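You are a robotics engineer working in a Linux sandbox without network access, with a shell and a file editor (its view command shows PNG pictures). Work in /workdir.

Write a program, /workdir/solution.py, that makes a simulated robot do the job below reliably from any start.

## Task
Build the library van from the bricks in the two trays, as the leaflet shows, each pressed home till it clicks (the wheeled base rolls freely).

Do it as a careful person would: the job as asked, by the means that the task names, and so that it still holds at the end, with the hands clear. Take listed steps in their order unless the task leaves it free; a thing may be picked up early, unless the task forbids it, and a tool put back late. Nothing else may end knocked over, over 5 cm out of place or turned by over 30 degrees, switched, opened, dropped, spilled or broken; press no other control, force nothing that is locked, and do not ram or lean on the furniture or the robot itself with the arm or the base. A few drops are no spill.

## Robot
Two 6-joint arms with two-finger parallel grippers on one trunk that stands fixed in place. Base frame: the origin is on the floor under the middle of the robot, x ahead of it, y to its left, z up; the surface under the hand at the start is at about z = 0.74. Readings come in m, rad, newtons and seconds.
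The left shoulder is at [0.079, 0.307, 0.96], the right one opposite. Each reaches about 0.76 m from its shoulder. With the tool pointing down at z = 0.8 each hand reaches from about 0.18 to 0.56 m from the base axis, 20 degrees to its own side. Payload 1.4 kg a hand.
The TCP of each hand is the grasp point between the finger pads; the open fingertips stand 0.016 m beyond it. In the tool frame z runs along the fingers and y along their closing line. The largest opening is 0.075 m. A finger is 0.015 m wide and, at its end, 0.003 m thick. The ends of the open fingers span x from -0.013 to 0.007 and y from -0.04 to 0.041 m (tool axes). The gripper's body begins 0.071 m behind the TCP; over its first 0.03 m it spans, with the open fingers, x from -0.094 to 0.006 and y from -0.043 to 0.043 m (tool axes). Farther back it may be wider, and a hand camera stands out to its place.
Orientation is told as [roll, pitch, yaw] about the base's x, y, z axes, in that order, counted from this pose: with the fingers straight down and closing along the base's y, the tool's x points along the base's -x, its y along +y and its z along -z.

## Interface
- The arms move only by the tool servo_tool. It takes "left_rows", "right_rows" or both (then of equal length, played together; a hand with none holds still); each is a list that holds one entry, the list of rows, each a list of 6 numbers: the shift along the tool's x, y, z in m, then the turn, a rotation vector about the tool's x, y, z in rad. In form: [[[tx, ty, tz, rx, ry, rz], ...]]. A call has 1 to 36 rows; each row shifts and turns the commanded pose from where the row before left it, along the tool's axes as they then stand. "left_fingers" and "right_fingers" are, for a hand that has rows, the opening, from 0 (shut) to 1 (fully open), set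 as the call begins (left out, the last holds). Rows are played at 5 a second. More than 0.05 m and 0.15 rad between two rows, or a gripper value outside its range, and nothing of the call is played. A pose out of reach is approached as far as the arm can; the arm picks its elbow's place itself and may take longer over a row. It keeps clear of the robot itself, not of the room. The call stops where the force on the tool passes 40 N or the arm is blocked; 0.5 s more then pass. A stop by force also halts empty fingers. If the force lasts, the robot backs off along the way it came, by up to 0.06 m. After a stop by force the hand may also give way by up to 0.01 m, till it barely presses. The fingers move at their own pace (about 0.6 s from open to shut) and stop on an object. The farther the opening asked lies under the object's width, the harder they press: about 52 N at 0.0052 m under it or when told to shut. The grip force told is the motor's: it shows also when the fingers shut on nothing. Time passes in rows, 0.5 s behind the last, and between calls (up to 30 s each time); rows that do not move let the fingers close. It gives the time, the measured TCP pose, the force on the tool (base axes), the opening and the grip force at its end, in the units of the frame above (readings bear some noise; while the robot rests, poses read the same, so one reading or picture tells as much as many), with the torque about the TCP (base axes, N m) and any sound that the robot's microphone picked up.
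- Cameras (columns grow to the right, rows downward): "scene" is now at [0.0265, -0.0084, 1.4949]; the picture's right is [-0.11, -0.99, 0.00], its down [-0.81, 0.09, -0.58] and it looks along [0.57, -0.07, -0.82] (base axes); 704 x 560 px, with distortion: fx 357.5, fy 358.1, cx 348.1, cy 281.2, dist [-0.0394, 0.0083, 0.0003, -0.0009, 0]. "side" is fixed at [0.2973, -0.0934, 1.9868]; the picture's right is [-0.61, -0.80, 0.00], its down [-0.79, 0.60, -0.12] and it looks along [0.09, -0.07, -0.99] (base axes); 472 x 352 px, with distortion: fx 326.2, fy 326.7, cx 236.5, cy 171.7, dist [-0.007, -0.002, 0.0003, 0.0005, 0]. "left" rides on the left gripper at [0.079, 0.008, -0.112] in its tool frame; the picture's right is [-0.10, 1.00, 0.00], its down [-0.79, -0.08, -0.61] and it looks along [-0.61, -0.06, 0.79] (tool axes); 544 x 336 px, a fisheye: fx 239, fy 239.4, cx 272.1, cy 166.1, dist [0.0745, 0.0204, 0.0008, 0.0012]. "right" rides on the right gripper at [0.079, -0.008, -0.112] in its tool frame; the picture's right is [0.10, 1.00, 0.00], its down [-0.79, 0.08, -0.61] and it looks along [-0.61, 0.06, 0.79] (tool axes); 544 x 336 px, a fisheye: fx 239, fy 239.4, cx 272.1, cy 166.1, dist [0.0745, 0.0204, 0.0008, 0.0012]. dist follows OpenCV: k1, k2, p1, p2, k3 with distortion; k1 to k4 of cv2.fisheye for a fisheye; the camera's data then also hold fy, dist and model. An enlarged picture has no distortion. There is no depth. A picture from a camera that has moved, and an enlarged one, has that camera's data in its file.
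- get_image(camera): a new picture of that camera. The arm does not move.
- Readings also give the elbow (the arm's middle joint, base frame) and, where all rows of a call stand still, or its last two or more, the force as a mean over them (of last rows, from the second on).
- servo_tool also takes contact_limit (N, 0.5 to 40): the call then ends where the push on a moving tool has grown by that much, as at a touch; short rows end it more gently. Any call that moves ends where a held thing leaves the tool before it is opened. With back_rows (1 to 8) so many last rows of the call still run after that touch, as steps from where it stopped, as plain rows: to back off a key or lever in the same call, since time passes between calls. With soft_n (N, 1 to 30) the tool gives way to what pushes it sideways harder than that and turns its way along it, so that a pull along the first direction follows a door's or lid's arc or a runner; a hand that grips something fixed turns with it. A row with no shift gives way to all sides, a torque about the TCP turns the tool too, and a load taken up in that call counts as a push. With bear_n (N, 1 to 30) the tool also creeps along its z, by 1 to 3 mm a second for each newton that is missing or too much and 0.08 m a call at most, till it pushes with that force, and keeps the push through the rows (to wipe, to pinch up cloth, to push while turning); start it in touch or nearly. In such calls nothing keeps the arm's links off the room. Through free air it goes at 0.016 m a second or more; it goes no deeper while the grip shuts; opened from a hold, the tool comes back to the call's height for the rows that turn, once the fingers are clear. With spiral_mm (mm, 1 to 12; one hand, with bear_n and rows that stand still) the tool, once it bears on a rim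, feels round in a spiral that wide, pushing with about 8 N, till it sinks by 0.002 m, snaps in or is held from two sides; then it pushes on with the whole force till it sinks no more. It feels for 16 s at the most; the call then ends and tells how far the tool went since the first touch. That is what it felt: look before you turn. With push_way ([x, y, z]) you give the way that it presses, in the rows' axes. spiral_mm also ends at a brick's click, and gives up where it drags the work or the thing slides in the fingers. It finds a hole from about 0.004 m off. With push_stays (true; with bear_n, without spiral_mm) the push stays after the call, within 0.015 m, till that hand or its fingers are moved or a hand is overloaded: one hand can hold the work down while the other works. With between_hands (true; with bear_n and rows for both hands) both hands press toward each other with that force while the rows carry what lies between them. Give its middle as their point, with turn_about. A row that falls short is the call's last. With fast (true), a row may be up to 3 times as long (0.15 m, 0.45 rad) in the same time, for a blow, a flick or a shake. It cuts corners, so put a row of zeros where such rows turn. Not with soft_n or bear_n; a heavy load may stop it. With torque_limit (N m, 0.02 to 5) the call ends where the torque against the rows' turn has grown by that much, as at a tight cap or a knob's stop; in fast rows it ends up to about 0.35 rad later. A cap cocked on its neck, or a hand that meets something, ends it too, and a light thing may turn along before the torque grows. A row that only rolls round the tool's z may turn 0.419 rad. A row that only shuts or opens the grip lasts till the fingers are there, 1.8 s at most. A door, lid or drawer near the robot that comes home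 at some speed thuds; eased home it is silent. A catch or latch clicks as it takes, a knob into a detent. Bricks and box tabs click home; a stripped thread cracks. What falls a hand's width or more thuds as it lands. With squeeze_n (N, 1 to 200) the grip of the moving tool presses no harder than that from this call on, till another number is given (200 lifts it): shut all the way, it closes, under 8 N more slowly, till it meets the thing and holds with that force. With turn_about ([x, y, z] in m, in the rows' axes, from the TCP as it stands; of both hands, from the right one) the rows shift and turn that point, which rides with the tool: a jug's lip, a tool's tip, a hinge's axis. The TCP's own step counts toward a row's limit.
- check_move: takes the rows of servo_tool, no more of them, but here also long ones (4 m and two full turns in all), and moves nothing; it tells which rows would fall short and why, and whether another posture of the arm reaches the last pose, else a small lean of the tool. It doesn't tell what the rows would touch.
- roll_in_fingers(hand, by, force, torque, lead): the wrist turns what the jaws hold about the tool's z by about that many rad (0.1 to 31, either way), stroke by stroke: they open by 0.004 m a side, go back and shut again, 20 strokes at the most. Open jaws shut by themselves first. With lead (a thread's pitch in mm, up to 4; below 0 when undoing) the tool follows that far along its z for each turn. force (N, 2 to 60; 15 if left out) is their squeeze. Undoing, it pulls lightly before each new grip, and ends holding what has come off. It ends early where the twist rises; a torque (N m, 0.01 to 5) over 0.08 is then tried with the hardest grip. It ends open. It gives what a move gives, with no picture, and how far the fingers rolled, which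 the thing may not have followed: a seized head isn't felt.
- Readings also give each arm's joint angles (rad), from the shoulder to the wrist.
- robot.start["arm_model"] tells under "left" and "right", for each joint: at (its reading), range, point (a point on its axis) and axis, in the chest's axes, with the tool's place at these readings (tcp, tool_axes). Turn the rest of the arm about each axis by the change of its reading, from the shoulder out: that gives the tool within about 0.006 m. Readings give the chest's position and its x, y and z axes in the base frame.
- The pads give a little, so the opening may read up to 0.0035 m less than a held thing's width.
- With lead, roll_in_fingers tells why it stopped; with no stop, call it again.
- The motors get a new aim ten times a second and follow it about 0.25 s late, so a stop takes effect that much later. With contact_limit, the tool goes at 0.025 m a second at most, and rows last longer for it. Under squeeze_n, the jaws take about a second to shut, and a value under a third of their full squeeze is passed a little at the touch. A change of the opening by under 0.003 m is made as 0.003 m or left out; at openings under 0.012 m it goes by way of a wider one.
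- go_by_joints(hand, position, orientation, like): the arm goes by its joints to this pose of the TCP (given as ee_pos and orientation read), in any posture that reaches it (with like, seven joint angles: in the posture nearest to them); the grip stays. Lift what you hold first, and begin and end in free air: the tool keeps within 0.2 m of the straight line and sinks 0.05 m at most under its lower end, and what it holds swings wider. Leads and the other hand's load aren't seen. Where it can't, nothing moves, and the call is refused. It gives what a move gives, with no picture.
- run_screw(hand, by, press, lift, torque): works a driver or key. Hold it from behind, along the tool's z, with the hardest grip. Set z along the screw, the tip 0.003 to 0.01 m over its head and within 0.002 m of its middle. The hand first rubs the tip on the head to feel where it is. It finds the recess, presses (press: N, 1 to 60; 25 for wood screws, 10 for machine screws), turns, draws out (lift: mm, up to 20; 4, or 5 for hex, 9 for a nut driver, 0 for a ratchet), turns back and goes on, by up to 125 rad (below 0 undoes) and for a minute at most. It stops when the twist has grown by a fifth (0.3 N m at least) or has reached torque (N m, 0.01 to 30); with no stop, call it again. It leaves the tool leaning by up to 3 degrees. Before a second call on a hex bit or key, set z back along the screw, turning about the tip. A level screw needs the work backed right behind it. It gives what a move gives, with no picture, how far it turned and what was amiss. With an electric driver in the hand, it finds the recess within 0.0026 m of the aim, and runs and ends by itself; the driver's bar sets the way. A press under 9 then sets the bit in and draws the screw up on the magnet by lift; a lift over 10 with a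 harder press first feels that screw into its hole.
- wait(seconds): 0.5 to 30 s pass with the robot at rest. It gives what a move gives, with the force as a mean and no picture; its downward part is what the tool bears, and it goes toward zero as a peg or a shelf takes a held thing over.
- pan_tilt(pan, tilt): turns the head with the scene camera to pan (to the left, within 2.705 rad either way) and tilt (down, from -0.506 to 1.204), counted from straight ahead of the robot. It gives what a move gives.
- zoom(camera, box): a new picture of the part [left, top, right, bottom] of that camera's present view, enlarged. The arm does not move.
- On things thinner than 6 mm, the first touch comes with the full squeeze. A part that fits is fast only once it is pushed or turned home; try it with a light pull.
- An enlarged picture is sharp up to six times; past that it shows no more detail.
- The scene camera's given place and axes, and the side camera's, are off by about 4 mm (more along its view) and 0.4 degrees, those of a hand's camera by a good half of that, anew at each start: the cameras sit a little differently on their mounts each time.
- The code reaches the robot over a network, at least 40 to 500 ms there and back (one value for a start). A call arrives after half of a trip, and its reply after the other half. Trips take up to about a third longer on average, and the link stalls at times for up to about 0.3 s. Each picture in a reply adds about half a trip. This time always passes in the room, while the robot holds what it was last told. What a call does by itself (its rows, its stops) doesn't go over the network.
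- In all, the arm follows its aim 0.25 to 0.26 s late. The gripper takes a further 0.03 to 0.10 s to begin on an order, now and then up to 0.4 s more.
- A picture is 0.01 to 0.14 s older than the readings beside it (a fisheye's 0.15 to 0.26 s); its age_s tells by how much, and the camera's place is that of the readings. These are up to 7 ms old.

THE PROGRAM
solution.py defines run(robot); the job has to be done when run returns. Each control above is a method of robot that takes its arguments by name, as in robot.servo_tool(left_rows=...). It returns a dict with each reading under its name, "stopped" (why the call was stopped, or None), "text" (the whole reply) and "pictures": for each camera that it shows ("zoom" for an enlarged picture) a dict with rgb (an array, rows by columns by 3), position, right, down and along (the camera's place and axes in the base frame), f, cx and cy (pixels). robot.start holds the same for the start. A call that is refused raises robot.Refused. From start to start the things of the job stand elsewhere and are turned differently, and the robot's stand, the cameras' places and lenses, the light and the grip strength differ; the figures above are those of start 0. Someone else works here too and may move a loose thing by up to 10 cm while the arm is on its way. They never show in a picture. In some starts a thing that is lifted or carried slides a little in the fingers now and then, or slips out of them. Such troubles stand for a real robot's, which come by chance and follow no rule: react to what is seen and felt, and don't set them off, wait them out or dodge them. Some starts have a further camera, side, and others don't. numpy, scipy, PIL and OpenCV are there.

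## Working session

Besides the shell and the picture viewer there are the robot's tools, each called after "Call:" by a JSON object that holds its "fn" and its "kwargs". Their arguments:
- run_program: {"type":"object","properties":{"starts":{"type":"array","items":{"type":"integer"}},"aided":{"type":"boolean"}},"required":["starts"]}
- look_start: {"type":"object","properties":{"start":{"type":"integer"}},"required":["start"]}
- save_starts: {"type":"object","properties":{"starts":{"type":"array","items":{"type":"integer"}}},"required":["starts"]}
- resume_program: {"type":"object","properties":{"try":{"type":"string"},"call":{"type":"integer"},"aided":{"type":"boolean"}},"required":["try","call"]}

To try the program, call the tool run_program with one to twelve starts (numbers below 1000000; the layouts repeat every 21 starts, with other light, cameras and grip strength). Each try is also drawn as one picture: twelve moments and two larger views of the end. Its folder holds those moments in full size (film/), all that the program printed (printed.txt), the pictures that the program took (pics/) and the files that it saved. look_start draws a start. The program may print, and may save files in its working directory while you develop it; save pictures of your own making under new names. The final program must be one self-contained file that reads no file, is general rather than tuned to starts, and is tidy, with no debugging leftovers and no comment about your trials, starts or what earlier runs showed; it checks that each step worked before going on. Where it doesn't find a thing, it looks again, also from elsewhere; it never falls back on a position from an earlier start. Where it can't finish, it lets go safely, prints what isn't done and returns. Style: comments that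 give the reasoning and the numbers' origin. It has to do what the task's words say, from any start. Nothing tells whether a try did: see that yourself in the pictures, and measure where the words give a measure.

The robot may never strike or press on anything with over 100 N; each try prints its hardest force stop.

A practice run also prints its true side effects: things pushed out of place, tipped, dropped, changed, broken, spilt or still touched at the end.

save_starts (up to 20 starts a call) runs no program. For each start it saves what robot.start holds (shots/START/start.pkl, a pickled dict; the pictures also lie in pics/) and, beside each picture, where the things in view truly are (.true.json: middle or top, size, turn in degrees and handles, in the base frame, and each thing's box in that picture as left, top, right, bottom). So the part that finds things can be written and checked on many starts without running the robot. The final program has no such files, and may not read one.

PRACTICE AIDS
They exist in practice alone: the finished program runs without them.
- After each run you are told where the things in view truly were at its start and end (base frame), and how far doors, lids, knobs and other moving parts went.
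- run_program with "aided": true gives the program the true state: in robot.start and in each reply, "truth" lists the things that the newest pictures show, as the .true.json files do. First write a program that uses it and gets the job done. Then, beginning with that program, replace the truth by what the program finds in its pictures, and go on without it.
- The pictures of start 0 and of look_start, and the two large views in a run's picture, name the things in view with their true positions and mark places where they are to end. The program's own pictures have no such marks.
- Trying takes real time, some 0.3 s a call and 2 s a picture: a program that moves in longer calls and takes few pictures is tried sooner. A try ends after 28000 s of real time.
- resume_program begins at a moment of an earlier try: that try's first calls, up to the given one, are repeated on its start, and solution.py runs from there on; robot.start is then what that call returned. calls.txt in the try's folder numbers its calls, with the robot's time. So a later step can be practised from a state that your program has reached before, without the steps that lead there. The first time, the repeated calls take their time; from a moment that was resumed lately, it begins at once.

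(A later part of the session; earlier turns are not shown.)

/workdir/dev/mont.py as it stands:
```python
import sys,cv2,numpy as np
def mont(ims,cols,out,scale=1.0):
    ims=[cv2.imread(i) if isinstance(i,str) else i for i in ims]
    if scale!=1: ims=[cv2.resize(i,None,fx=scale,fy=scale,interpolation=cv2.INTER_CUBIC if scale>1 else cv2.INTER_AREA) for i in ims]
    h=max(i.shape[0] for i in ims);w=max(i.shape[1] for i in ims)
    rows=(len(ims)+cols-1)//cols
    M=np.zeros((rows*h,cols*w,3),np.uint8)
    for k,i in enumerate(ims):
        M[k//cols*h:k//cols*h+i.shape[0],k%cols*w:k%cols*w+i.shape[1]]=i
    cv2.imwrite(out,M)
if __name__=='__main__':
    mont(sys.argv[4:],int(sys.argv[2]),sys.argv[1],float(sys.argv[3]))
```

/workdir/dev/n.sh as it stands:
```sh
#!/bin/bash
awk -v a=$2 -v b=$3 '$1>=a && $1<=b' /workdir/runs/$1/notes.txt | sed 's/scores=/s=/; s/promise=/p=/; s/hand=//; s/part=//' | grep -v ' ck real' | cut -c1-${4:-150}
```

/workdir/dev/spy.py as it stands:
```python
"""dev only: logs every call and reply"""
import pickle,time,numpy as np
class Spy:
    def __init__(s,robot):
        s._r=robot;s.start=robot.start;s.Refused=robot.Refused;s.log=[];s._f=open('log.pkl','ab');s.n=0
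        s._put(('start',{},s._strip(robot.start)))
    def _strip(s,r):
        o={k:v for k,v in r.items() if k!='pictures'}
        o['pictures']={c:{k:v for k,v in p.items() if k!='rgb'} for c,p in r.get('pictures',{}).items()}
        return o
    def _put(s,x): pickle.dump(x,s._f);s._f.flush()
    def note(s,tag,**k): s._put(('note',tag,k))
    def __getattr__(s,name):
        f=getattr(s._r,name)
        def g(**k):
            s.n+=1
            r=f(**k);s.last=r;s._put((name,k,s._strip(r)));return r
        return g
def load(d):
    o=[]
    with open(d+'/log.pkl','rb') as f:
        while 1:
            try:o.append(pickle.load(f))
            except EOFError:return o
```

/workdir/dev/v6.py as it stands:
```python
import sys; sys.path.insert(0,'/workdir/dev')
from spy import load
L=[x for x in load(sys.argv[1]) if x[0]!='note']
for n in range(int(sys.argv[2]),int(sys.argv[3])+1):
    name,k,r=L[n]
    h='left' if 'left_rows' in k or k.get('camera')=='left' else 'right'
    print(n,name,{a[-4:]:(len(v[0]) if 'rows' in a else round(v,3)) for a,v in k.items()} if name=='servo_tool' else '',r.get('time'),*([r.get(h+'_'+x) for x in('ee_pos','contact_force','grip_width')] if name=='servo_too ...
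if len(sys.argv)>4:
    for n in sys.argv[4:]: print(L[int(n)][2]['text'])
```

View /workdir/runs/035_start127/film.png

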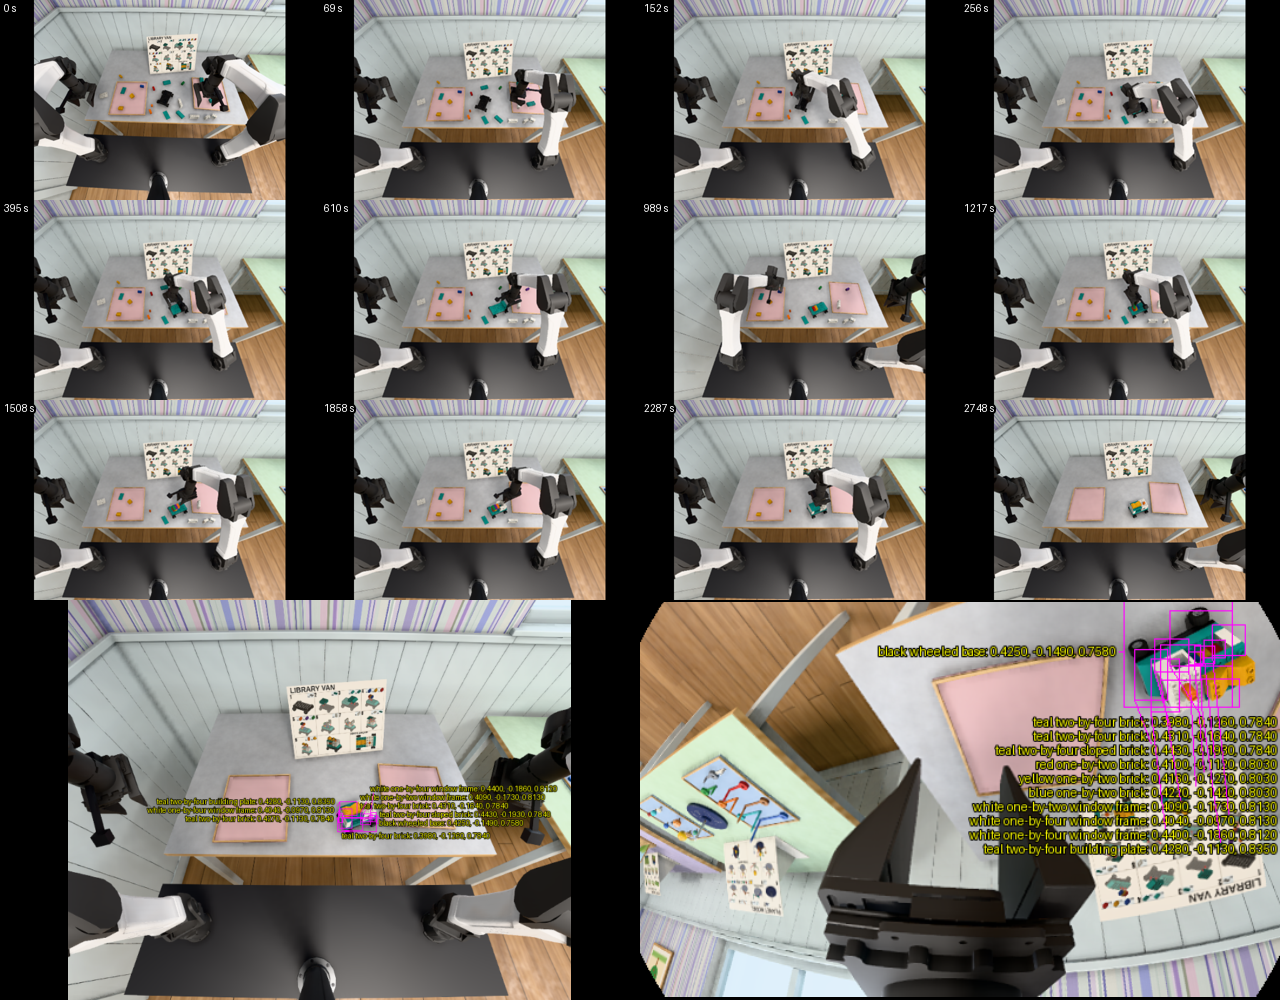

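```bash
cd /workdir && for s in 129 137 140 142; do echo "== $s"; grep -E "HEARD|MOUNT|LATCHED|FINISH" runs/035_start$s/notes.txt | cut -c1-110 | awk '{printf "%s | ", $0} /LATCHED/ {print ""}' | sed 's/slot=//g; s/HEARD what=//g; s/ at=\[[^]]*\]//g' | cut -c1-900; done
```

```text
== 129
58 MOUNT teal brick 2x4 at (-2, 1) | 95 click | 102 LATCHED left=0 | 
112 MOUNT teal brick 2x4 at (-2, -1) | 141 click | 148 LATCHED left=0 | 
173 MOUNT teal brick 2x4 at (1, 0) | 218 FINISH teal brick 2x4 at (1, 0) opening=0.013 | 225 click | 228 LATCHED left=0 | 
256 MOUNT teal slope 2x4 at (3, 0) | 277 click | 284 LATCHED left=0 | 
329 MOUNT red brick 1x2 at (-2.5, 0) | 381 FINISH red brick 1x2 at (-2.5, 0) opening=0.013 | 388 click | 391 LATCHED left=0 | 
417 MOUNT yellow brick 1x2 at (-1.5, 0) | 475 FINISH yellow brick 1x2 at (-1.5, 0) opening=0.013 | 484 click | 487 LATCHED left=0 | 
513 MOUNT blue brick 1x2 at (-0.5, 0) | 536 FINISH blue brick 1x2 at (-0.5, 0) opening=0.013 | 541 click | 546 LATCHED left=0 | 
556 MOUNT green brick 1x2 at (-2.5, 0) | 586 click | 593 LATCHED left=0 | 
617 MOUNT purple brick 1x2 at (-1.5, 0) | 654 FINISH purple brick 1x2 at (-1.5, 0) opening=0.013 | 661 click | 666 LATCHED left=0 | 
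694 MOUNT orange brick 1x2 at (-0.5, 0) | 716 click | 723 LATCHED left=0 | 
733 MOUNT white window 1x2 at (1, 1.5) | 759 FINISH white window 1x2 at (1, 1.5) opening=0 | 764 click | 769 LATCHED left=0 | 
779 MOUNT white window 1x2 at (1, -1.5) | 823 click | 828 LATCHED left=0 | 
838 MOUNT white window 1x4 at (2.5, 0) | 858 FINISH white window 1x4 at (2.5, 0) opening=0.013 | 867 click | 870 LATCHED left=0 | 
897 MOUNT white window 1x4 at (-3.5, 0) | 917 pop | 919 FINISH white window 1x4 at (-3.5, 0) opening=0.045 | 928 click | 933 FINISH white window 1x4 at (2.5, 0) opening=0 | 945 FINISH white window 1x2 at (1, -1.5) opening=0.013 | 957 FINISH white window 1x2 at (1, 1.5) opening=0.013 | 971 FINISH orange brick 1x2 at (-0.5, 0) opening=0 | 985 FINISH purple brick 1x2 at (-1.5, 0) opening=0 | 999 FINISH green brick 1x2 at (-2.5, 0) opening=0 | 1013 FINISH white window 1x4 at (-3.5, 0) opening=0.045 | 1025 FINISH white window 1x4 at (2.5, 0) opening=0 | 1037 FINISH white window 1x2 at (1, -1.5) opening=0 | 1049 FINISH white window 1x2 at (1, 1.5) opening=0 | 1061 FINISH orange brick 1x2 at (-0.5, 0) opening=0 | 1075 FINISH purple brick 1x2 at (-1.5, 0) opening=0 | 1087 FINISH green brick 1x2 at (-2.5, 0) opening=0 | 1101 FINISH white window 1x4 at (-3.5, 0) opening=0.045 | 1113 LATCHED left=1
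1148 MOUNT teal plate 2x4 at (-2, 1) | 1175 click | 1182 LATCHED left=0 | 
1237 MOUNT teal plate 2x4 at (-2, -1) | 1264 click | 1271 LATCHED left=0 | 
1301 MOUNT white plate 3x4 at (1.5, 0) | 1325 FINISH white plate 3x4 at (1.5, 0) opening=0.013 | 1334 click | 1337 LATCHED left=0 | 
1367 MOUNT yellow slope 2x2 at (-1, 0) | 1390 click | 1397 LATCHED left=0 | 
1408 MOUNT orange round 1x1 at (1.5, -0.5) | 1427 click | 1434 LATCHED left=0 | 
1461 MOUNT yellow slope 2x2 at (-3, 0) | 1490 FINISH yellow slope 2x2 at (-3, 0) opening=0.045 | 1495 click | 1500 LATCHED left=0 | 
== 137
91 MOUNT teal brick 2x4 at (-2, -1) | 129 click | 136 LATCHED left=0 | 
146 MOUNT teal brick 2x4 at (-2, 1) | 182 FINISH teal brick 2x4 at (-2, 1) opening=0.013 | 193 click | 196 LATCHED left=0 | 
226 MOUNT teal brick 2x4 at (1, 0) | 253 FINISH teal brick 2x4 at (1, 0) opening=0.013 | 260 click | 263 LATCHED left=0 | 
287 MOUNT teal slope 2x4 at (3, 0) | 304 click | 311 LATCHED left=0 | 
340 MOUNT red brick 1x2 at (-2.5, 0) | 357 click | 364 LATCHED left=0 | 
376 MOUNT yellow brick 1x2 at (-1.5, 0) | 403 FINISH yellow brick 1x2 at (-1.5, 0) opening=0.013 | 410 click | 413 LATCHED left=0 | 
442 MOUNT blue brick 1x2 at (-0.5, 0) | 465 FINISH blue brick 1x2 at (-0.5, 0) opening=0.013 | 472 click | 475 LATCHED left=0 | 
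489 MOUNT green brick 1x2 at (-2.5, 0) | 506 click | 513 LATCHED left=0 | 
524 MOUNT purple brick 1x2 at (-1.5, 0) | 556 FINISH purple brick 1x2 at (-1.5, 0) opening=0.013 | 565 click | 568 LATCHED left=0 | 
579 MOUNT orange brick 1x2 at (-0.5, 0) | 614 FINISH orange brick 1x2 at (-0.5, 0) opening=0.013 | 621 click | 626 LATCHED left=0 | 
636 MOUNT white window 1x2 at (1, -1.5) | 673 click | 680 LATCHED left=0 | 
694 MOUNT white window 1x2 at (1, 1.5) | 732 FINISH white window 1x2 at (1, 1.5) opening=0 | 739 click, pop | 744 FINISH white window 1x2 at (1, -1.5) opening=0 | 751 click | 756 LATCHED left=0 | 
768 MOUNT white window 1x4 at (2.5, 0) | 794 FINISH white window 1x4 at (2.5, 0) opening=0.013 | 801 click | 804 LATCHED left=0 | 
814 MOUNT white window 1x4 at (-3.5, 0) | 845 click | 852 LATCHED left=0 | 
883 MOUNT teal plate 2x4 at (-2, -1) | 907 FINISH teal plate 2x4 at (-2, -1) opening=0 | 914 click | 919 LATCHED left=0 | 
964 MOUNT teal plate 2x4 at (-2, 1) | 989 click | 996 LATCHED left=0 | 
1025 MOUNT white plate 3x4 at (1.5, 0) | 1050 FINISH white plate 3x4 at (1.5, 0) opening=0.013 | 1057 click | 1060 LATCHED left=0 | 
1092 MOUNT yellow slope 2x2 at (-1, 0) | 1116 FINISH yellow slope 2x2 at (-1, 0) opening=0.013 | 1123 click | 1126 LATCHED left=0 | 
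1154 MOUNT orange round 1x1 at (1.5, -0.5) | 1178 FINISH orange round 1x1 at (1.5, -0.5) opening=0 | 1185 click | 1188 LATCHED left=0 | 
1221 MOUNT yellow slope 2x2 at (-3, 0) | 1242 click | 1249 LATCHED left=0 | 
== 140
99 MOUNT teal brick 2x4 at (-2, 1) | 116 click | 123 LATCHED left=0 | 
151 MOUNT teal brick 2x4 at (-2, -1) | 185 FINISH teal brick 2x4 at (-2, -1) opening=0.013 | 190 click | 195 LATCHED left=0 | 
229 MOUNT teal brick 2x4 at (1, 0) | 257 FINISH teal brick 2x4 at (1, 0) opening=0.013 | 266 click | 269 LATCHED left=0 | 
279 MOUNT teal slope 2x4 at (3, 0) | 296 click | 303 LATCHED left=0 | 
331 MOUNT red brick 1x2 at (-2.5, 0) | 351 click | 358 LATCHED left=0 | 
386 MOUNT yellow brick 1x2 at (-1.5, 0) | 414 click | 421 LATCHED left=0 | 
451 MOUNT blue brick 1x2 at (-0.5, 0) | 480 click | 487 LATCHED left=0 | 
498 MOUNT green brick 1x2 at (-2.5, 0) | 529 click | 536 LATCHED left=0 | 
570 MOUNT purple brick 1x2 at (-1.5, 0) | 598 click | 605 LATCHED left=0 | 
633 MOUNT orange brick 1x2 at (-0.5, 0) | 667 FINISH orange brick 1x2 at (-0.5, 0) opening=0.013 | 672 click | 677 LATCHED left=0 | 
691 MOUNT white window 1x2 at (1, 1.5) | 713 FINISH white window 1x2 at (1, 1.5) opening=0 | 718 click, pop | 719 click | 723 LATCHED left=0 | 
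735 MOUNT white window 1x2 at (1, -1.5) | 759 FINISH white window 1x2 at (1, -1.5) opening=0.013 | 764 click | 769 LATCHED left=0 | 
781 MOUNT white window 1x4 at (2.5, 0) | 842 click | 849 LATCHED left=0 | 
876 MOUNT white window 1x4 at (-3.5, 0) | 904 FINISH white window 1x4 at (-3.5, 0) opening=0.045 | 915 click | 918 LATCHED left=0 | 
950 MOUNT teal plate 2x4 at (-2, 1) | 973 click | 980 LATCHED left=0 | 
1051 MOUNT teal plate 2x4 at (-2, -1) | 1077 click | 1084 LATCHED left=0 | 
1121 MOUNT white plate 3x4 at (1.5, 0) | 1156 FINISH white plate 3x4 at (1.5, 0) opening=0.013 | 1165 click | 1168 LATCHED left=0 | 
1196 MOUNT yellow slope 2x2 at (-1, 0) | 1228 FINISH yellow slope 2x2 at (-1, 0) opening=0.013 | 1235 click | 1240 LATCHED left=0 | 
1268 MOUNT orange round 1x1 at (1.5, -0.5) | 1281 click | 1288 LATCHED left=0 | 
1318 MOUNT yellow slope 2x2 at (-3, 0) | 1339 click | 1346 LATCHED left=0 | 
== 142
105 MOUNT teal brick 2x4 at (-2, 1) | 126 click | 133 LATCHED left=0 | 
174 MOUNT teal brick 2x4 at (-2, -1) | 199 click | 206 LATCHED left=0 | 
232 MOUNT teal brick 2x4 at (1, 0) | 257 FINISH teal brick 2x4 at (1, 0) opening=0.013 | 264 click | 267 LATCHED left=0 | 
321 MOUNT teal slope 2x4 at (3, 0) | 351 click | 358 LATCHED left=0 | 
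383 MOUNT red brick 1x2 at (-2.5, 0) | 414 click | 421 LATCHED left=0 | 
453 MOUNT yellow brick 1x2 at (-1.5, 0) | 473 click | 480 LATCHED left=0 | 
511 MOUNT blue brick 1x2 at (-0.5, 0) | 556 FINISH blue brick 1x2 at (-0.5, 0) opening=0.013 | 563 click | 568 LATCHED left=0 | 
578 MOUNT green brick 1x2 at (-2.5, 0) | 609 click, pop | 610 click | 614 LATCHED left=0 | 
640 MOUNT purple brick 1x2 at (-1.5, 0) | 669 FINISH purple brick 1x2 at (-1.5, 0) opening=0.013 | 674 click | 679 LATCHED left=0 | 
711 MOUNT orange brick 1x2 at (-0.5, 0) | 724 click | 726 pop | 731 FINISH orange brick 1x2 at (-0.5, 0) opening=0.013 | 745 FINISH purple brick 1x2 at (-1.5, 0) opening=0.013 | 759 FINISH green brick 1x2 at (-2.5, 0) opening=0.013 | 764 click | 769 LATCHED left=0 | 
781 MOUNT white window 1x2 at (1, 1.5) | 832 click | 839 LATCHED left=0 | 
869 MOUNT white window 1x2 at (1, -1.5) | 895 click | 902 LATCHED left=0 | 
912 MOUNT white window 1x4 at (2.5, 0) | 950 FINISH white window 1x4 at (2.5, 0) opening=0.013 | 959 click | 962 LATCHED left=0 | 
970 MOUNT white window 1x4 at (-3.5, 0) | 999 FINISH white window 1x4 at (-3.5, 0) opening=0.045 | 1009 pop | 1010 click | 1015 FINISH white window 1x4 at (2.5, 0) opening=0 | 1029 FINISH white window 1x2 at (1, -1.5) opening=0.013 | 1043 FINISH white window 1x2 at (1, 1.5) opening=0.013 | 1052 click | 1055 LATCHED left=0 | 
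1067 MOUNT teal plate 2x4 at (-2, 1) | 1090 click | 1097 LATCHED left=0 | 
1147 MOUNT teal plate 2x4 at (-2, -1) | 1166 click | 1173 LATCHED left=0 | 
1207 MOUNT white plate 3x4 at (1.5, 0) | 1230 click | 1237 LATCHED left=0 | 
1248 MOUNT yellow slope 2x2 at (-1, 0) | 1264 click | 1271 LATCHED left=0 | 
1304 MOUNT orange round 1x1 at (1.5, -0.5) | 1327 click | 1334 LATCHED left=0 | 
1360 MOUNT yellow slope 2x2 at (-3, 0) | 1382 click | 1389 LATCHED left=0 | 
```

```bash
cd /workdir && bash dev/n.sh 035_start129 895 935 230; python dev/v6.py runs/035_start129 908 932 | cut -c1-260
```

```text
895   shut miss=[0.9 0.7 -0.6 0.0 0.2 0.2] force=[-2.5 0.5 0.8] opening=0.0629
897 hold score=0.371 miss=[0.0 -0.2 0.3 -0.0 -0.1 0.1] opening=0.0629 hold=[-2.4 -0.0 37.0 -127.2 127.2 -0.2]
897 MOUNT slot=white window 1x4 at (-3.5, 0)
897 travel right route=3 room=21
899 hold score=0.49 miss=[0.0 0.0 -0.1 -0.1 -0.0 0.0] opening=0.0629 hold=[-2.3 -0.0 36.7 -127.1 127.3 -0.0]
900 locate right black base score=0.434 miss=[-2.3 -0.2 -1.5 0.1 -0.3 -1.0]
902 measure seen=[-4.7 7.5 50.1 1.1 1.3 0.8] s=[0.534 0.528] van=[0.9 -0.1 1.4 -0.2 0.2 0.2] force=[2.8 0.7 0]
904 measure seen=[-7.1 4.8 51.2 1.2 1.5 -0.9] s=[0.536 0.53] van=[-0.6 0.1 -0.3 0.0 0.0 -0.1] force=[-0.2 -0.1 -0.7]
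906 measure seen=[-7.5 4.9 8.3 1.2 1.4 -1.1] s=[0.512 0.453] van=[0.1 0.0 0.7 -0.0 0.1 0.1] force=[1.4 0.7 0.2]
906   land at at=[-5.5 4.3 3.8 0.9 0.7 -1.1] p=2.84e-22
908 measure seen=[-4.1 0.6 9.0 0.1 1.0 0.1] s=[0.508 0.454] van=[-0.9 -0.1 -0.4 0.0 0.2 -0.2] force=[1.6 -0.4 -0.1]
908   land at at=[-1.7 -0.3 3.8 -0.2 0.1 0.1] p=0.000117
910 measure seen=[-2.3 0.9 8.8 0.2 0.6 0.2] s=[0.511 0.459] van=[-0.2 0.1 -0.1 0.0 0.0 0.0] force=[0.5 -0.3 -0.3]
910   land at at=[0.0 0.1 3.8 -0.1 -0.2 0.2] p=0.861
912   press n=15 force=[-2 0 14.3]
913 measure seen=[0.0 0.7 -0.7 0.1 -0.6 0.1] s=[0.476 0.437] van=[1.2 1.5 -0.8 0.3 -0.4 -0.0] force=[-2 0 14.3]
916 measure seen=[0.0 0.7 -0.7 0.1 -0.6 0.1] s=[0.503 0.436] van=[0.5 -0.8 0.4 -0.1 -0.1 -0.0] force=[0.3 0.1 1.6]
916 SEATED spot=[0.0088 0.0702] view=[-0.00145 -1]
917 HEARD what=pop
919 locate right black base score=0.413 miss=[-0.3 2.8 -0.9 0.2 0.1 0.2]
919 FINISH slot=white window 1x4 at (-3.5, 0) at=[-0.0 -23.7 59.2 178.8 -0.0 -0.0] opening=0.045
919 travel right route=1 room=21.2
921 locate right black base score=0.41 miss=[-0.2 -0.4 0.8 -0.3 0.1 0.3]
921   over miss=[-1.29 1.36 -21.9]
923 locate right black base score=0.41 miss=[0.8 0.7 -0.2 0.1 -0.2 0.0]
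923   over miss=[-1.6 -0.75 -9.34]
925 locate right black base score=0.41 miss=[-1.0 0.2 0.6 -0.0 -0.0 -0.0]
925   over miss=[0.334 0.75 -9.75]
928 HEARD what=click
928   press n=15 force=[-2.6 -1.1 18.3]
929   press n=19.5 force=[-0.5 -1.2 22.3]
930   press n=24 force=[-0.2 -0.1 26.4]
933 FINISH slot=white window 1x4 at (2.5, 0) at=[0.0 0.0 58.7 180.0 -0.0 0.0] opening=0
933 travel right route=1 room=20.5
935 locate right black base score=0.465 miss=[-2.9 0.4 -1.3 0.1 0.1 -0.3]
935   over miss=[-0.543 4.26 -22.7]
908 zoom  None 
909 servo_tool {'rows': 10} 1782.7 [0.3972, -0.1788, 0.834] [0.5, -0.3, -0.3] 0.0629 
910 zoom  None 
911 servo_tool {'rows': 8} 1786.2 [0.3948, -0.1791, 0.828] [-2.0, -0.3, 1.5] 0.0629 
912 servo_tool {'rows': 12} 1789.2 [0.3948, -0.1801, 0.823] [-2.0, 0.0, 14.3] 0.0629 
913 zoom  None 
914 servo_tool {'rows': 4} 1792.0 [0.3947, -0.179, 0.8242] [-1.8, -1.2, 2.8] 0.0629 
915 servo_tool {'rows': 4} 1793.4 [0.395, -0.1785, 0.8245] [0.3, 0.1, 1.6] 0.0629 
916 zoom  None 
917 servo_tool {'rows': 4, 'gers': 0.945} 1797.0 [0.3959, -0.1789, 0.8245] [0.1, 0.1, -0.6] 0.0709 pop
918 servo_tool {'rows': 10} 1799.6 [0.3955, -0.1787, 0.8697] [0.3, -0.5, -0.4] 0.0709 
919 zoom  None 
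920 servo_tool {'rows': 23, 'gers': 0.6} 1809.0 [0.3841, -0.1615, 0.8693] [0.4, 0.0, 0.4] 0.045 
921 zoom  None 
922 servo_tool {'rows': 10} 1815.3 [0.3851, -0.1629, 0.8567] [1.6, -0.2, 0.0] 0.045 
923 zoom  None 
924 servo_tool {'rows': 10} 1821.6 [0.3828, -0.1636, 0.8571] [-0.7, 0.8, 0.2] 0.045 
925 zoom  None 
926 servo_tool {'rows': 7} 1826.4 [0.384, -0.1656, 0.8508] [-1.4, -0.8, 2.2] 0.045 
927 servo_tool {'rows': 8} 1828.6 [0.3839, -0.1655, 0.8505] [-2.5, -0.6, 4.4] 0.045 
928 servo_tool {'rows': 12} 1831.6 [0.3835, -0.1656, 0.8487] [-2.6, -1.1, 18.3] 0.0448 click
929 servo_tool {'rows': 12} 1834.6 [0.383, -0.1648, 0.8483] [-0.5, -1.2, 22.3] 0.0448 
930 servo_tool {'rows': 12} 1837.7 [0.3828, -0.1648, 0.8479] [-0.2, -0.1, 26.4] 0.0448 
931 servo_tool {'rows': 4} 1839.0 [0.3835, -0.1646, 0.8497] [-1.6, -1.1, 8.3] 0.0448 
932 servo_tool {'rows': 4} 1840.5 [0.3833, -0.1649, 0.8505] [-2.7, -0.4, 2.8] 0.045 
```

```bash
cd /workdir && for d in runs/03[0-5]_* runs/02[6-9]_*; do [ -f $d/notes.txt ] || continue; grep -E "HEARD|MOUNT|LATCHED|FINISH|SEATED|MISSED|STUCK" $d/notes.txt | sed 's/slot=//g; s/HEARD what=//g; s/ at=\[[^]]*\]//g; s/ spot=.*//; s/ opening=.*//; s/white //; s/ brick 1x2 at.*//' | awk -v d=${d#runs/} '/MOUNT/ {if (line ~ /pop/) print d ": " line; line=""} {line=line $0 " | "} END {if (line ~ /pop/) print d ": " line}' | sed 's/FINISH/F/g; s/window/w/g' | cut -c1-420; done
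```

```text
031_start65: 413 MOUNT blue | 438 click | 442 SEATED | 443 pop, click | 445 LATCHED left=0 | 
031_start65: 848 MOUNT w 1x4 at (2.5, 0) | 886 SEATED | 887 pop | 889 F w 1x4 at (2.5, 0) | 898 click | 905 F w 1x2 at (1, 1.5) | 919 F w 1x2 at (1, -1.5) | 926 click | 929 LATCHED left=0 | 
031_start71: 891 MOUNT w 1x4 at (2.5, 0) | 911 click | 914 pop | 915 SEATED | 918 F w 1x4 at (2.5, 0) | 923 click | 928 LATCHED left=0 | 
031_start73: 327 MOUNT red | 380 click | 384 SEATED | 385 pop, pop, pop | 387 F red | 394 click | 395 click | 399 F teal slope 2x4 at (3, 0) | 411 F teal brick 2x4 at (1, 0) | 425 F teal brick 2x4 at (-2, 1) | 439 F teal brick 2x4 at (-2, -1) | 448 click | 451 LATCHED left=0 | 
031_start73: 1123 MOUNT w 1x2 at (1, 1.5) | 1148 click | 1152 SEATED | 1155 LATCHED left=0 | 1183 pop | 
031_start75: 263 MOUNT red | 289 click | 293 SEATED | 294 pop | 296 F red | 308 F teal slope 2x4 at (3, 0) | 322 F teal brick 2x4 at (1, 0) | 334 F teal brick 2x4 at (-2, -1) | 343 pop | 348 F teal brick 2x4 at (-2, 1) | 379 F red | 384 click | 391 F teal slope 2x4 at (3, 0) | 405 F teal brick 2x4 at (1, 0) | 417 F teal brick 2x4 at (-2, -1) | 431 F teal brick 2x4 at (-2, 1) | 443 F red | 455 F teal slope 2x4 at (3, 
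031_start77: 856 MOUNT w 1x4 at (-3.5, 0) | 883 SEATED | 884 click, pop | 886 F w 1x4 at (-3.5, 0) | 897 click | 900 LATCHED left=0 | 
031_start77: 1219 MOUNT orange round 1x1 at (1.5, -0.5) | 1234 click | 1238 SEATED | 1239 pop | 1241 F orange round 1x1 at (1.5, -0.5) | 1250 click | 1253 LATCHED left=0 | 
032_start101: 340 MOUNT yellow | 371 pop | 375 SEATED | 378 F yellow | 383 click | 390 F red | 402 F teal slope 2x4 at (3, 0) | 416 F teal brick 2x4 at (1, 0) | 428 F teal brick 2x4 at (-2, 1) | 442 F teal brick 2x4 at (-2, -1) | 455 F yellow | 469 F red | 481 F teal slope 2x4 at (3, 0) | 495 F teal brick 2x4 at (1, 0) | 507 F teal brick 2x4 at (-2, 1) | 519 F teal brick 2x4 at (-2, -1) | 531 F yellow | 543 F red | 5
032_start101: 1042 MOUNT w 1x4 at (-3.5, 0) | 1065 SEATED | 1067 pop | 1068 F w 1x4 at (-3.5, 0) | 1077 click | 1082 F w 1x4 at (2.5, 0) | 1096 F w 1x2 at (1, 1.5) | 1110 F w 1x2 at (1, -1.5) | 1124 F orange | 1136 F purple | 1148 F green | 1160 F w 1x4 at (-3.5, 0) | 1174 F w 1x4 at (2.5, 0) | 1188 F w 1x2 at (1, 1.5) | 1202 F w 1x2 at (1, -1.5) | 1216 F orange | 1228 F purple | 1240 F green | 1254 F w 1x4 at (-3.5,
032_start102: 634 MOUNT w 1x2 at (1, 1.5) | 659 click | 663 SEATED | 666 LATCHED left=0 | 672 pop | 680 F w 1x2 at (1, 1.5) | 687 click | 692 LATCHED left=0 | 
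032_start102: 735 MOUNT w 1x4 at (2.5, 0) | 761 pop | 765 SEATED | 768 F w 1x4 at (2.5, 0) | 779 click | 784 F w 1x2 at (1, -1.5) | 793 click | 798 LATCHED left=0 | 
032_start102: 956 MOUNT teal plate 2x4 at (-2, -1) | 1003 SEATED | 1004 pop | 1006 F teal plate 2x4 at (-2, -1) | 1013 click, pop, click | 1018 F teal plate 2x4 at (-2, 1) | 1030 F w 1x4 at (2.5, 0) | 1044 F w 1x2 at (1, -1.5) | 1058 F w 1x2 at (1, 1.5) | 1070 F teal plate 2x4 at (-2, -1) | 1084 F teal plate 2x4 at (-2, 1) | 1096 F w 1x4 at (2.5, 0) | 1110 F w 1x2 at (1, -1.5) | 1124 F w 1x2 at (1, 1.5) | 1136 F teal
032_start103: 863 MOUNT w 1x4 at (2.5, 0) | 961 pop | 1000 pop | 1008 SEATED | 1011 F w 1x4 at (2.5, 0) | 1050 F w 1x4 at (2.5, 0) | 1062 F w 1x2 at (1, 1.5) | 1076 F w 1x2 at (1, -1.5) | 1083 click | 1088 F orange | 1102 F purple | 1116 F green | 1130 F teal brick 2x4 at (-2, 1) | 1143 F teal brick 2x4 at (-2, -1) | 1155 F w 1x4 at (2.5, 0) | 1199 F w 1x4 at (2.5, 0) | 1213 F w 1x2 at (1, 1.5) | 1227 F w 1x2 at (1, 
032_start84: 798 MOUNT w 1x2 at (1, -1.5) | 817 click | 821 SEATED | 822 pop | 824 F w 1x2 at (1, -1.5) | 831 click | 834 LATCHED left=0 | 
032_start90: 827 MOUNT w 1x2 at (1, 1.5) | 851 MISSED | 863 MISSED | 877 pop | 881 MISSED | 915 SEATED | 918 F w 1x2 at (1, 1.5) | 925 click | 930 F orange | 935 click | 940 LATCHED left=0 | 
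032_start91: 899 MOUNT w 1x4 at (2.5, 0) | 930 SEATED | 933 F w 1x4 at (2.5, 0) | 944 pop, click | 945 click | 948 LATCHED left=0 | 
032_start99: 820 MOUNT w 1x4 at (-3.5, 0) | 835 click | 838 pop | 839 SEATED | 842 F w 1x4 at (-3.5, 0) | 856 F w 1x4 at (2.5, 0) | 870 F w 1x2 at (1, -1.5) | 877 click | 880 LATCHED left=0 | 
035_start129: 897 MOUNT w 1x4 at (-3.5, 0) | 916 SEATED | 917 pop | 919 F w 1x4 at (-3.5, 0) | 928 click | 933 F w 1x4 at (2.5, 0) | 945 F w 1x2 at (1, -1.5) | 957 F w 1x2 at (1, 1.5) | 971 F orange | 985 F purple | 999 F green | 1013 F w 1x4 at (-3.5, 0) | 1025 F w 1x4 at (2.5, 0) | 1037 F w 1x2 at (1, -1.5) | 1049 F w 1x2 at (1, 1.5) | 1061 F orange | 1075 F purple | 1087 F green | 1101 F w 1x4 at (-3.5, 0) | 1113 
035_start134: 1286 MOUNT yellow slope 2x2 at (-3, 0) | 1306 MISSED | 1324 click | 1325 pop | 1326 SEATED | 1329 F yellow slope 2x2 at (-3, 0) | 1334 click | 1339 LATCHED left=0 | 
035_start137: 694 MOUNT w 1x2 at (1, 1.5) | 717 MISSED | 729 SEATED | 732 F w 1x2 at (1, 1.5) | 739 click, pop | 744 F w 1x2 at (1, -1.5) | 751 click | 756 LATCHED left=0 | 
035_start140: 691 MOUNT w 1x2 at (1, 1.5) | 710 SEATED | 713 F w 1x2 at (1, 1.5) | 718 click, pop | 719 click | 723 LATCHED left=0 | 
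035_start142: 578 MOUNT green | 609 click, pop | 610 click | 611 SEATED | 614 LATCHED left=0 | 
035_start142: 711 MOUNT orange | 724 click | 726 pop | 728 SEATED | 731 F orange | 745 F purple | 759 F green | 764 click | 769 LATCHED left=0 | 
035_start142: 970 MOUNT w 1x4 at (-3.5, 0) | 996 SEATED | 999 F w 1x4 at (-3.5, 0) | 1009 pop | 1010 click | 1015 F w 1x4 at (2.5, 0) | 1029 F w 1x2 at (1, -1.5) | 1043 F w 1x2 at (1, 1.5) | 1052 click | 1055 LATCHED left=0 | 
035_start143: 159 MOUNT teal brick 2x4 at (-2, -1) | 190 click | 191 pop | 192 SEATED | 195 F teal brick 2x4 at (-2, -1) | 202 click | 207 LATCHED left=0 | 
035_start143: 746 MOUNT w 1x2 at (1, -1.5) | 763 click | 767 SEATED | 768 pop | 770 F w 1x2 at (1, -1.5) | 777 click | 780 LATCHED left=0 | 
035_start144: 653 MOUNT w 1x2 at (1, 1.5) | 672 click | 676 SEATED | 679 LATCHED left=0 | 685 pop | 693 F w 1x2 at (1, 1.5) | 700 click | 703 LATCHED left=0 | 
029_start44: 86 MOUNT teal brick 2x4 at (-2, -1) | 106 click | 112 pop | 
029_start52: 904 MOUNT w 1x4 at (-3.5, 0) | 931 click | 935 SEATED | 937 pop | 938 F w 1x4 at (-3.5, 0) | 943 click | 948 LATCHED left=0 | 
029_start56: 771 MOUNT w 1x4 at (-3.5, 0) | 794 SEATED | 797 F w 1x4 at (-3.5, 0) | 808 click | 809 pop, pop, pop | 811 F w 1x2 at (1, -1.5) | 825 F w 1x4 at (-3.5, 0) | 833 pop | 835 click, pop, pop, pop, pop | 839 F w 1x2 at (1, -1.5) | 878 F w 1x4 at (-3.5, 0) | 879 pop | 881 pop | 912 F w 1x4 at (-3.5, 0) | 946 F w 1x4 at (-3.5, 0) | 949 click | 961 pop | 986 click | 
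029_start61: 725 MOUNT w 1x2 at (1, -1.5) | 744 pop, click | 748 SEATED | 751 F w 1x2 at (1, -1.5) | 765 F w 1x2 at (1, 1.5) | 779 F orange | 788 click | 791 LATCHED left=0 | 
```

```bash
cd /workdir && files=""; for d in runs/035_*; do files="$files $(ls $d/pics/*.png | tail -1)"; done; echo $files | tr ' ' '\n' | head -3; python dev/mont.py /tmp/m.png 4 0.9 $files
```

```text
runs/035_start127/pics/998_zoom.png
runs/035_start128/pics/998_zoom.png
runs/035_start129/pics/999_zoom.png
```

View /tmp/m.png

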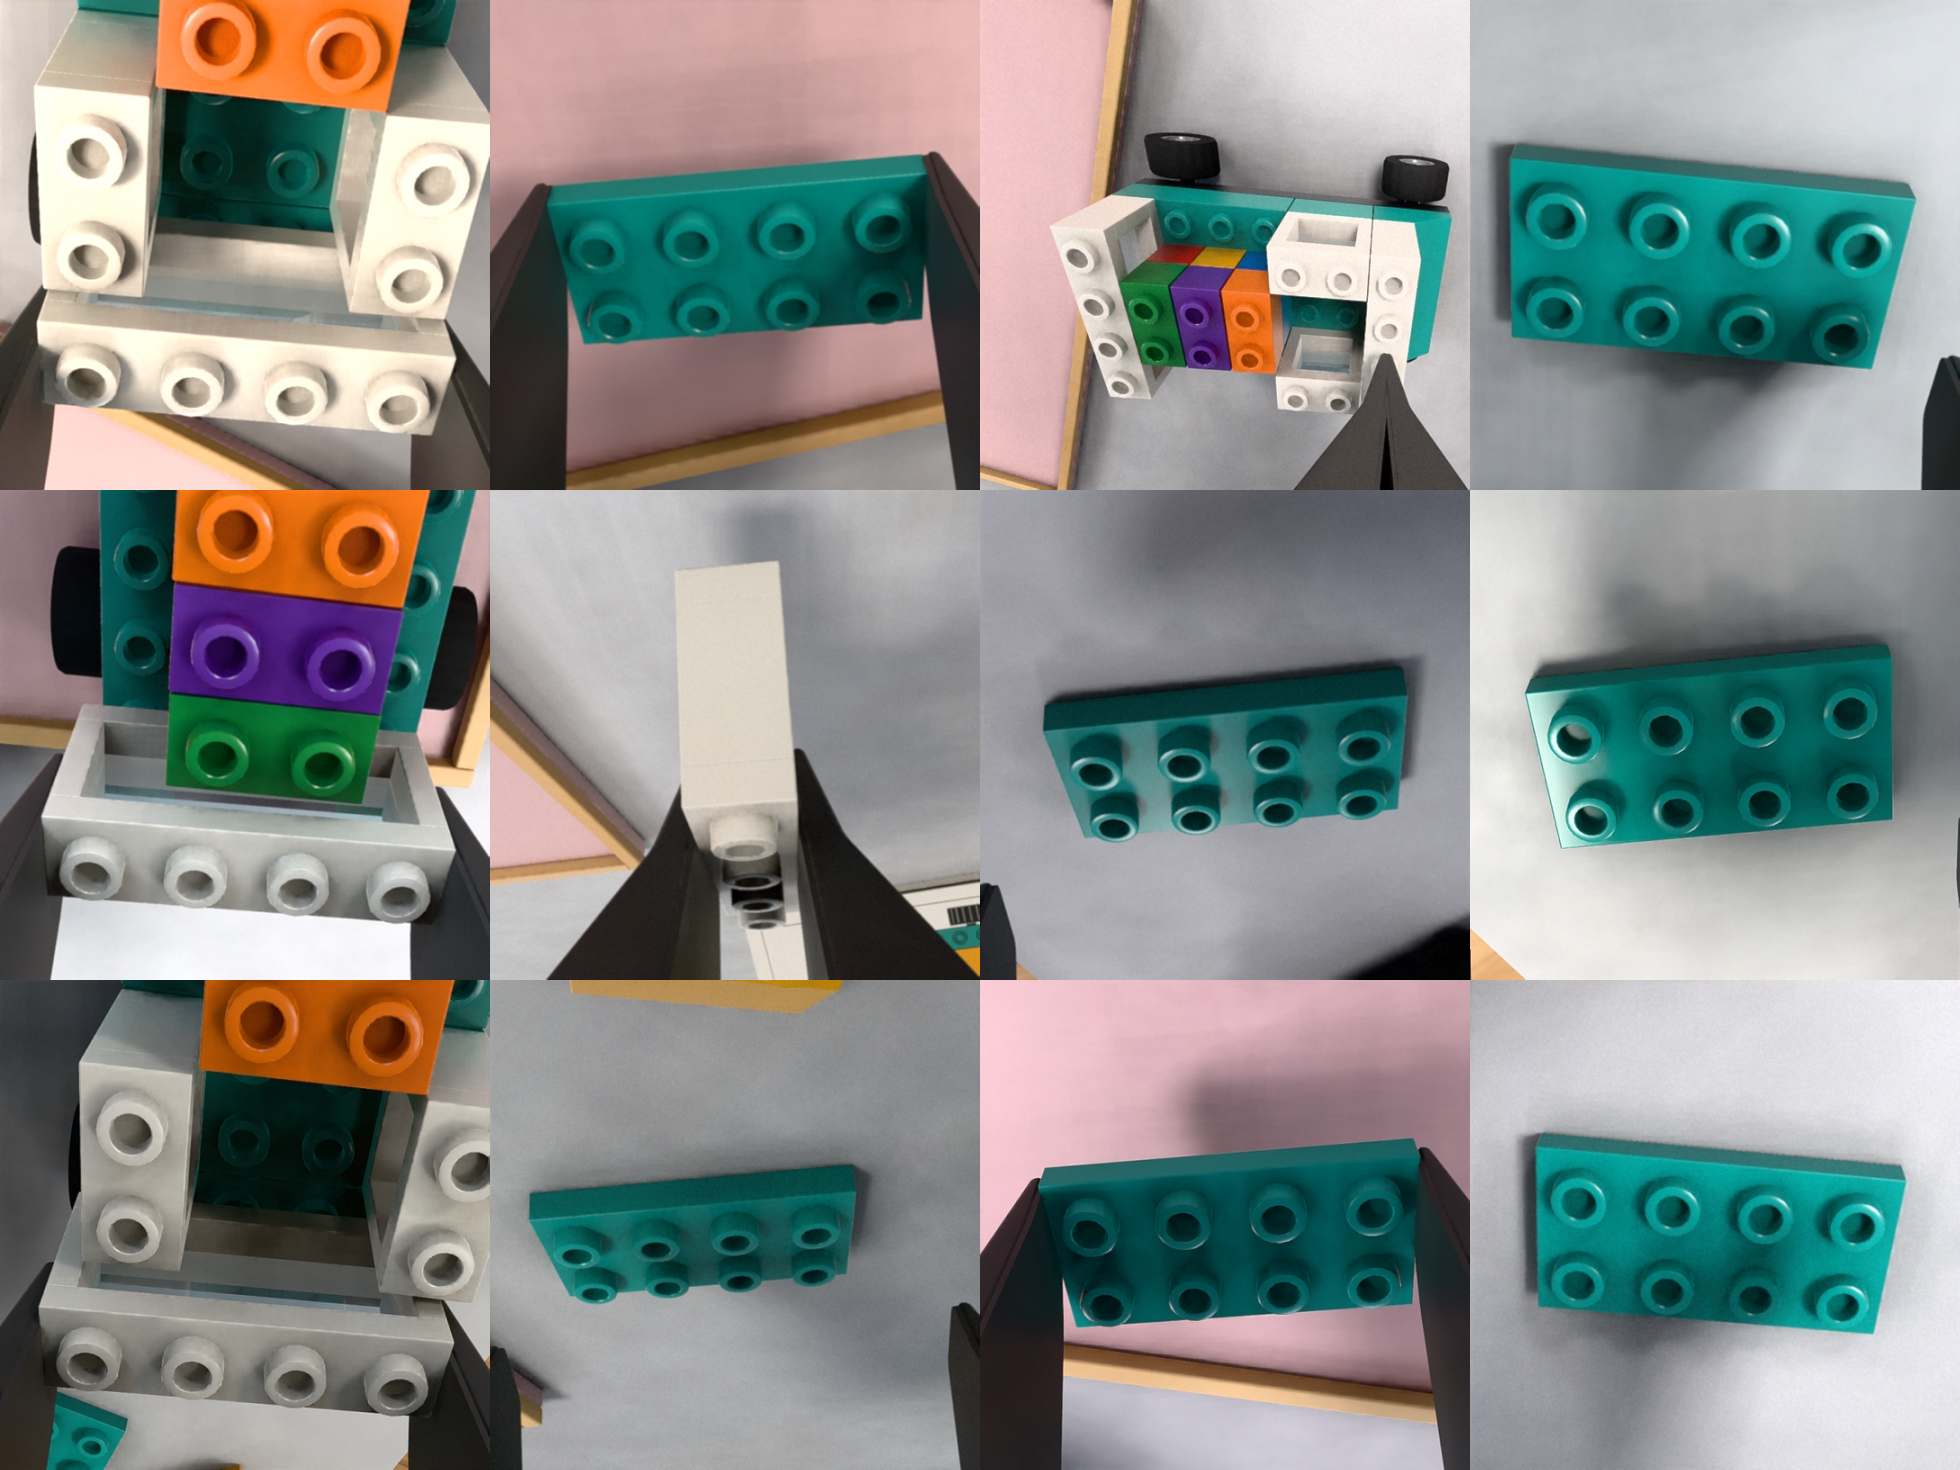

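```bash
cd /workdir && cat > dev/ends.sh <<'EOF'
#!/bin/bash
# usage: ends.sh <batch prefix>  -> /tmp/m.png with the last close-up of each run
files=""; for d in runs/$1_*; do files="$files $d/pics/$(ls $d/pics | grep png | sort -n | tail -1)"; done; echo $files | tr ' ' '\n'; python dev/mont.py /tmp/m.png 4 0.85 $files
EOF
bash dev/ends.sh 035
```

```text
runs/035_start127/pics/1423_zoom.png
runs/035_start128/pics/1287_zoom.png
runs/035_start129/pics/1565_zoom.png
runs/035_start130/pics/1370_zoom.png
runs/035_start134/pics/1403_zoom.png
runs/035_start136/pics/1374_zoom.png
runs/035_start137/pics/1315_zoom.png
runs/035_start140/pics/1414_zoom.png
runs/035_start142/pics/1457_zoom.png
runs/035_start143/pics/1320_zoom.png
runs/035_start144/pics/1200_zoom.png
runs/035_start145/pics/1264_zoom.png
```

View /tmp/m.png

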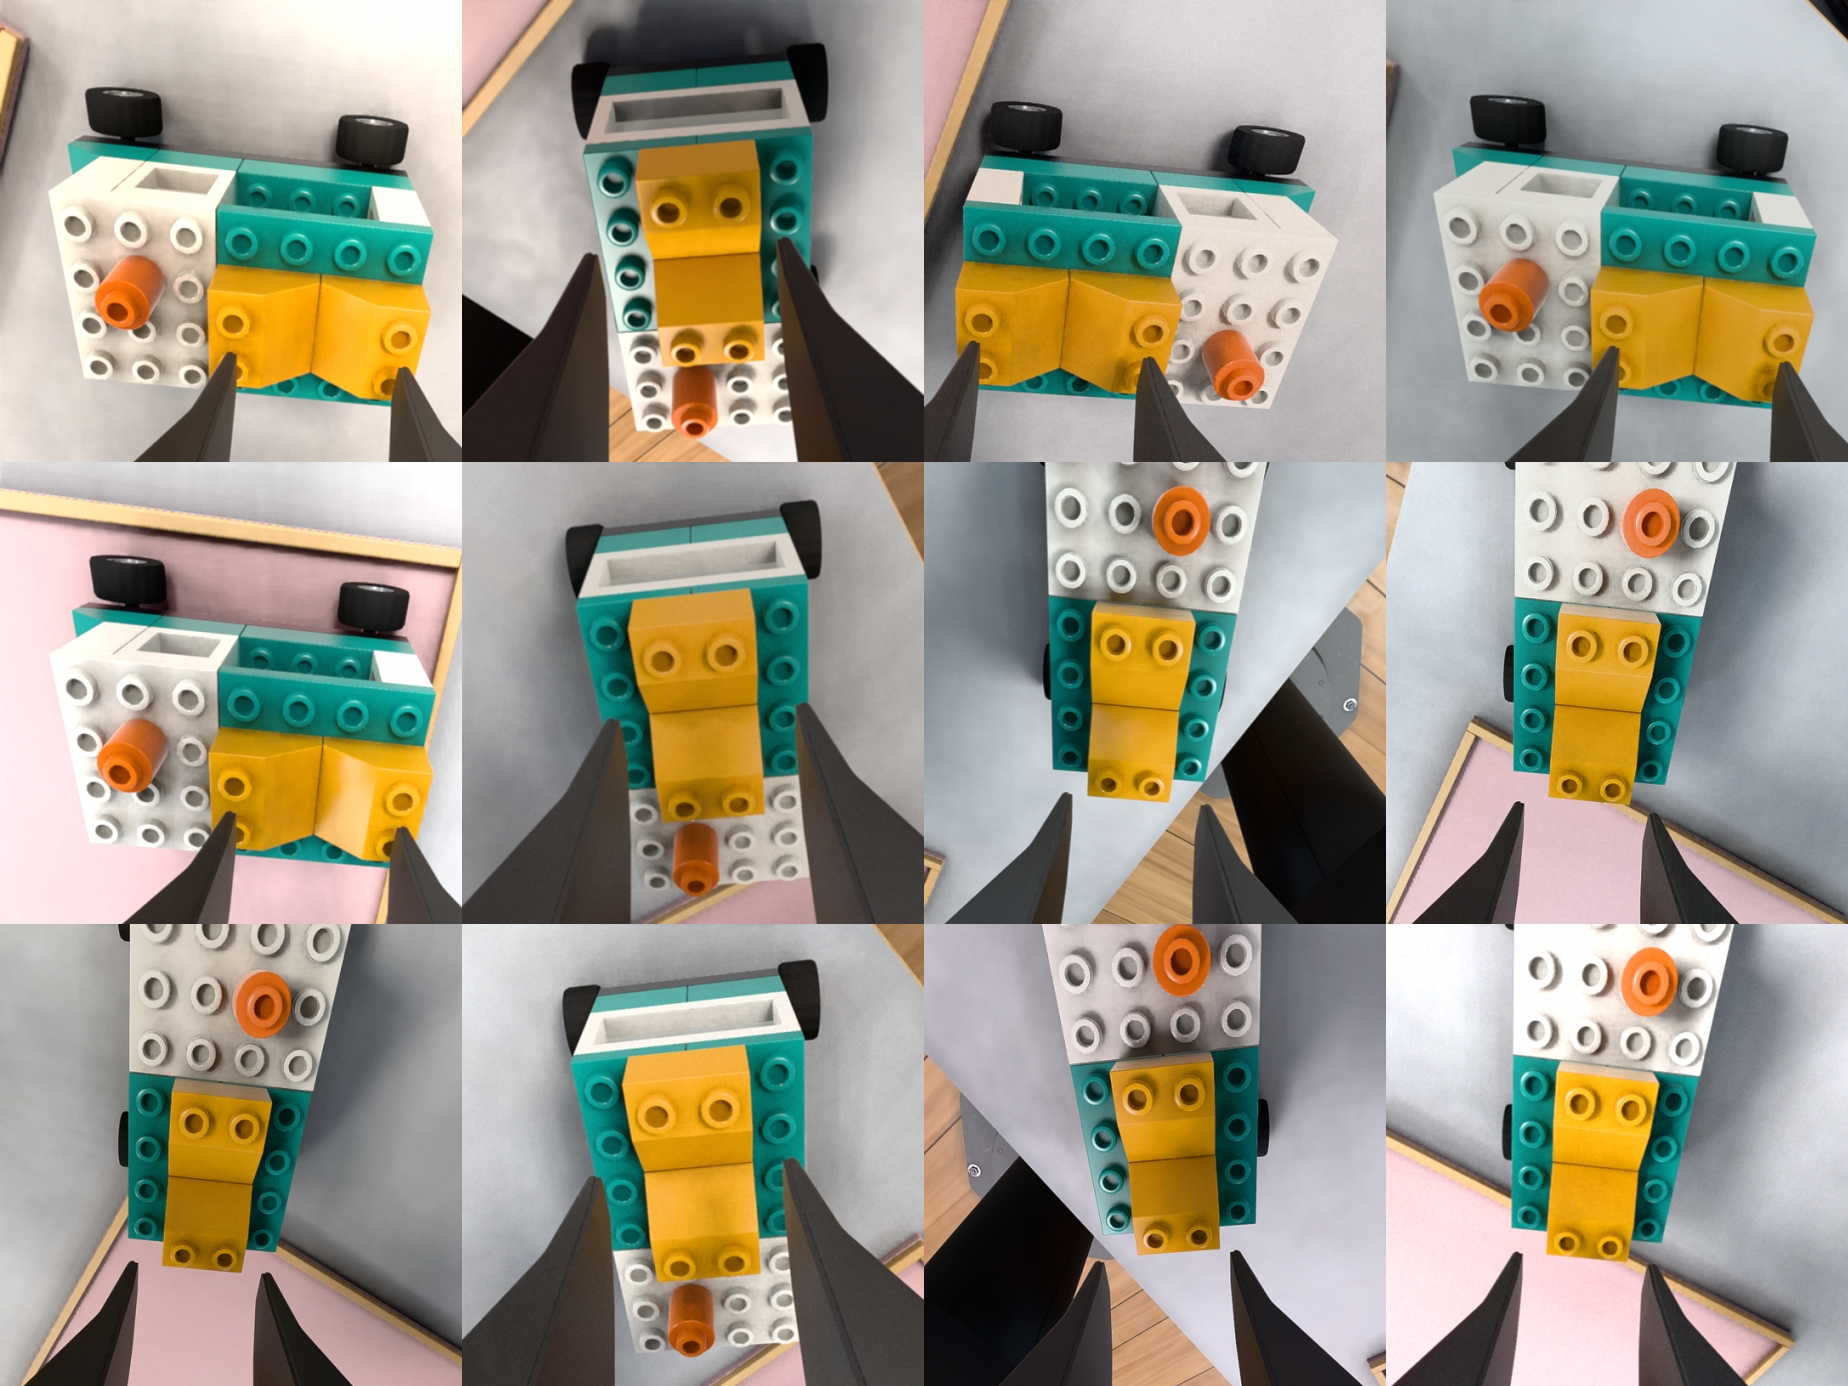

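```bash
cd /workdir && ls pics | head -30; ls dev/*.png; ls runs | head -20; ls runs/001*/ runs/002*/ 2>/dev/null | head -40
```

```text
dev/b3.png
dev/b5.png
dev/m1.png
dev/m2.png
002_start0
003_start0
004_start1
004_start4
005_start0
005_start1
005_start3
005_start5
005_start6
005_start8
006_start0
007_start0
007_start5
007_start7
008_start5
009_start5
010_start13
010_start9
011_start9
012_start9
runs/002_start0/:
calls.txt
film.png
pics
printed.txt
solution.py
```

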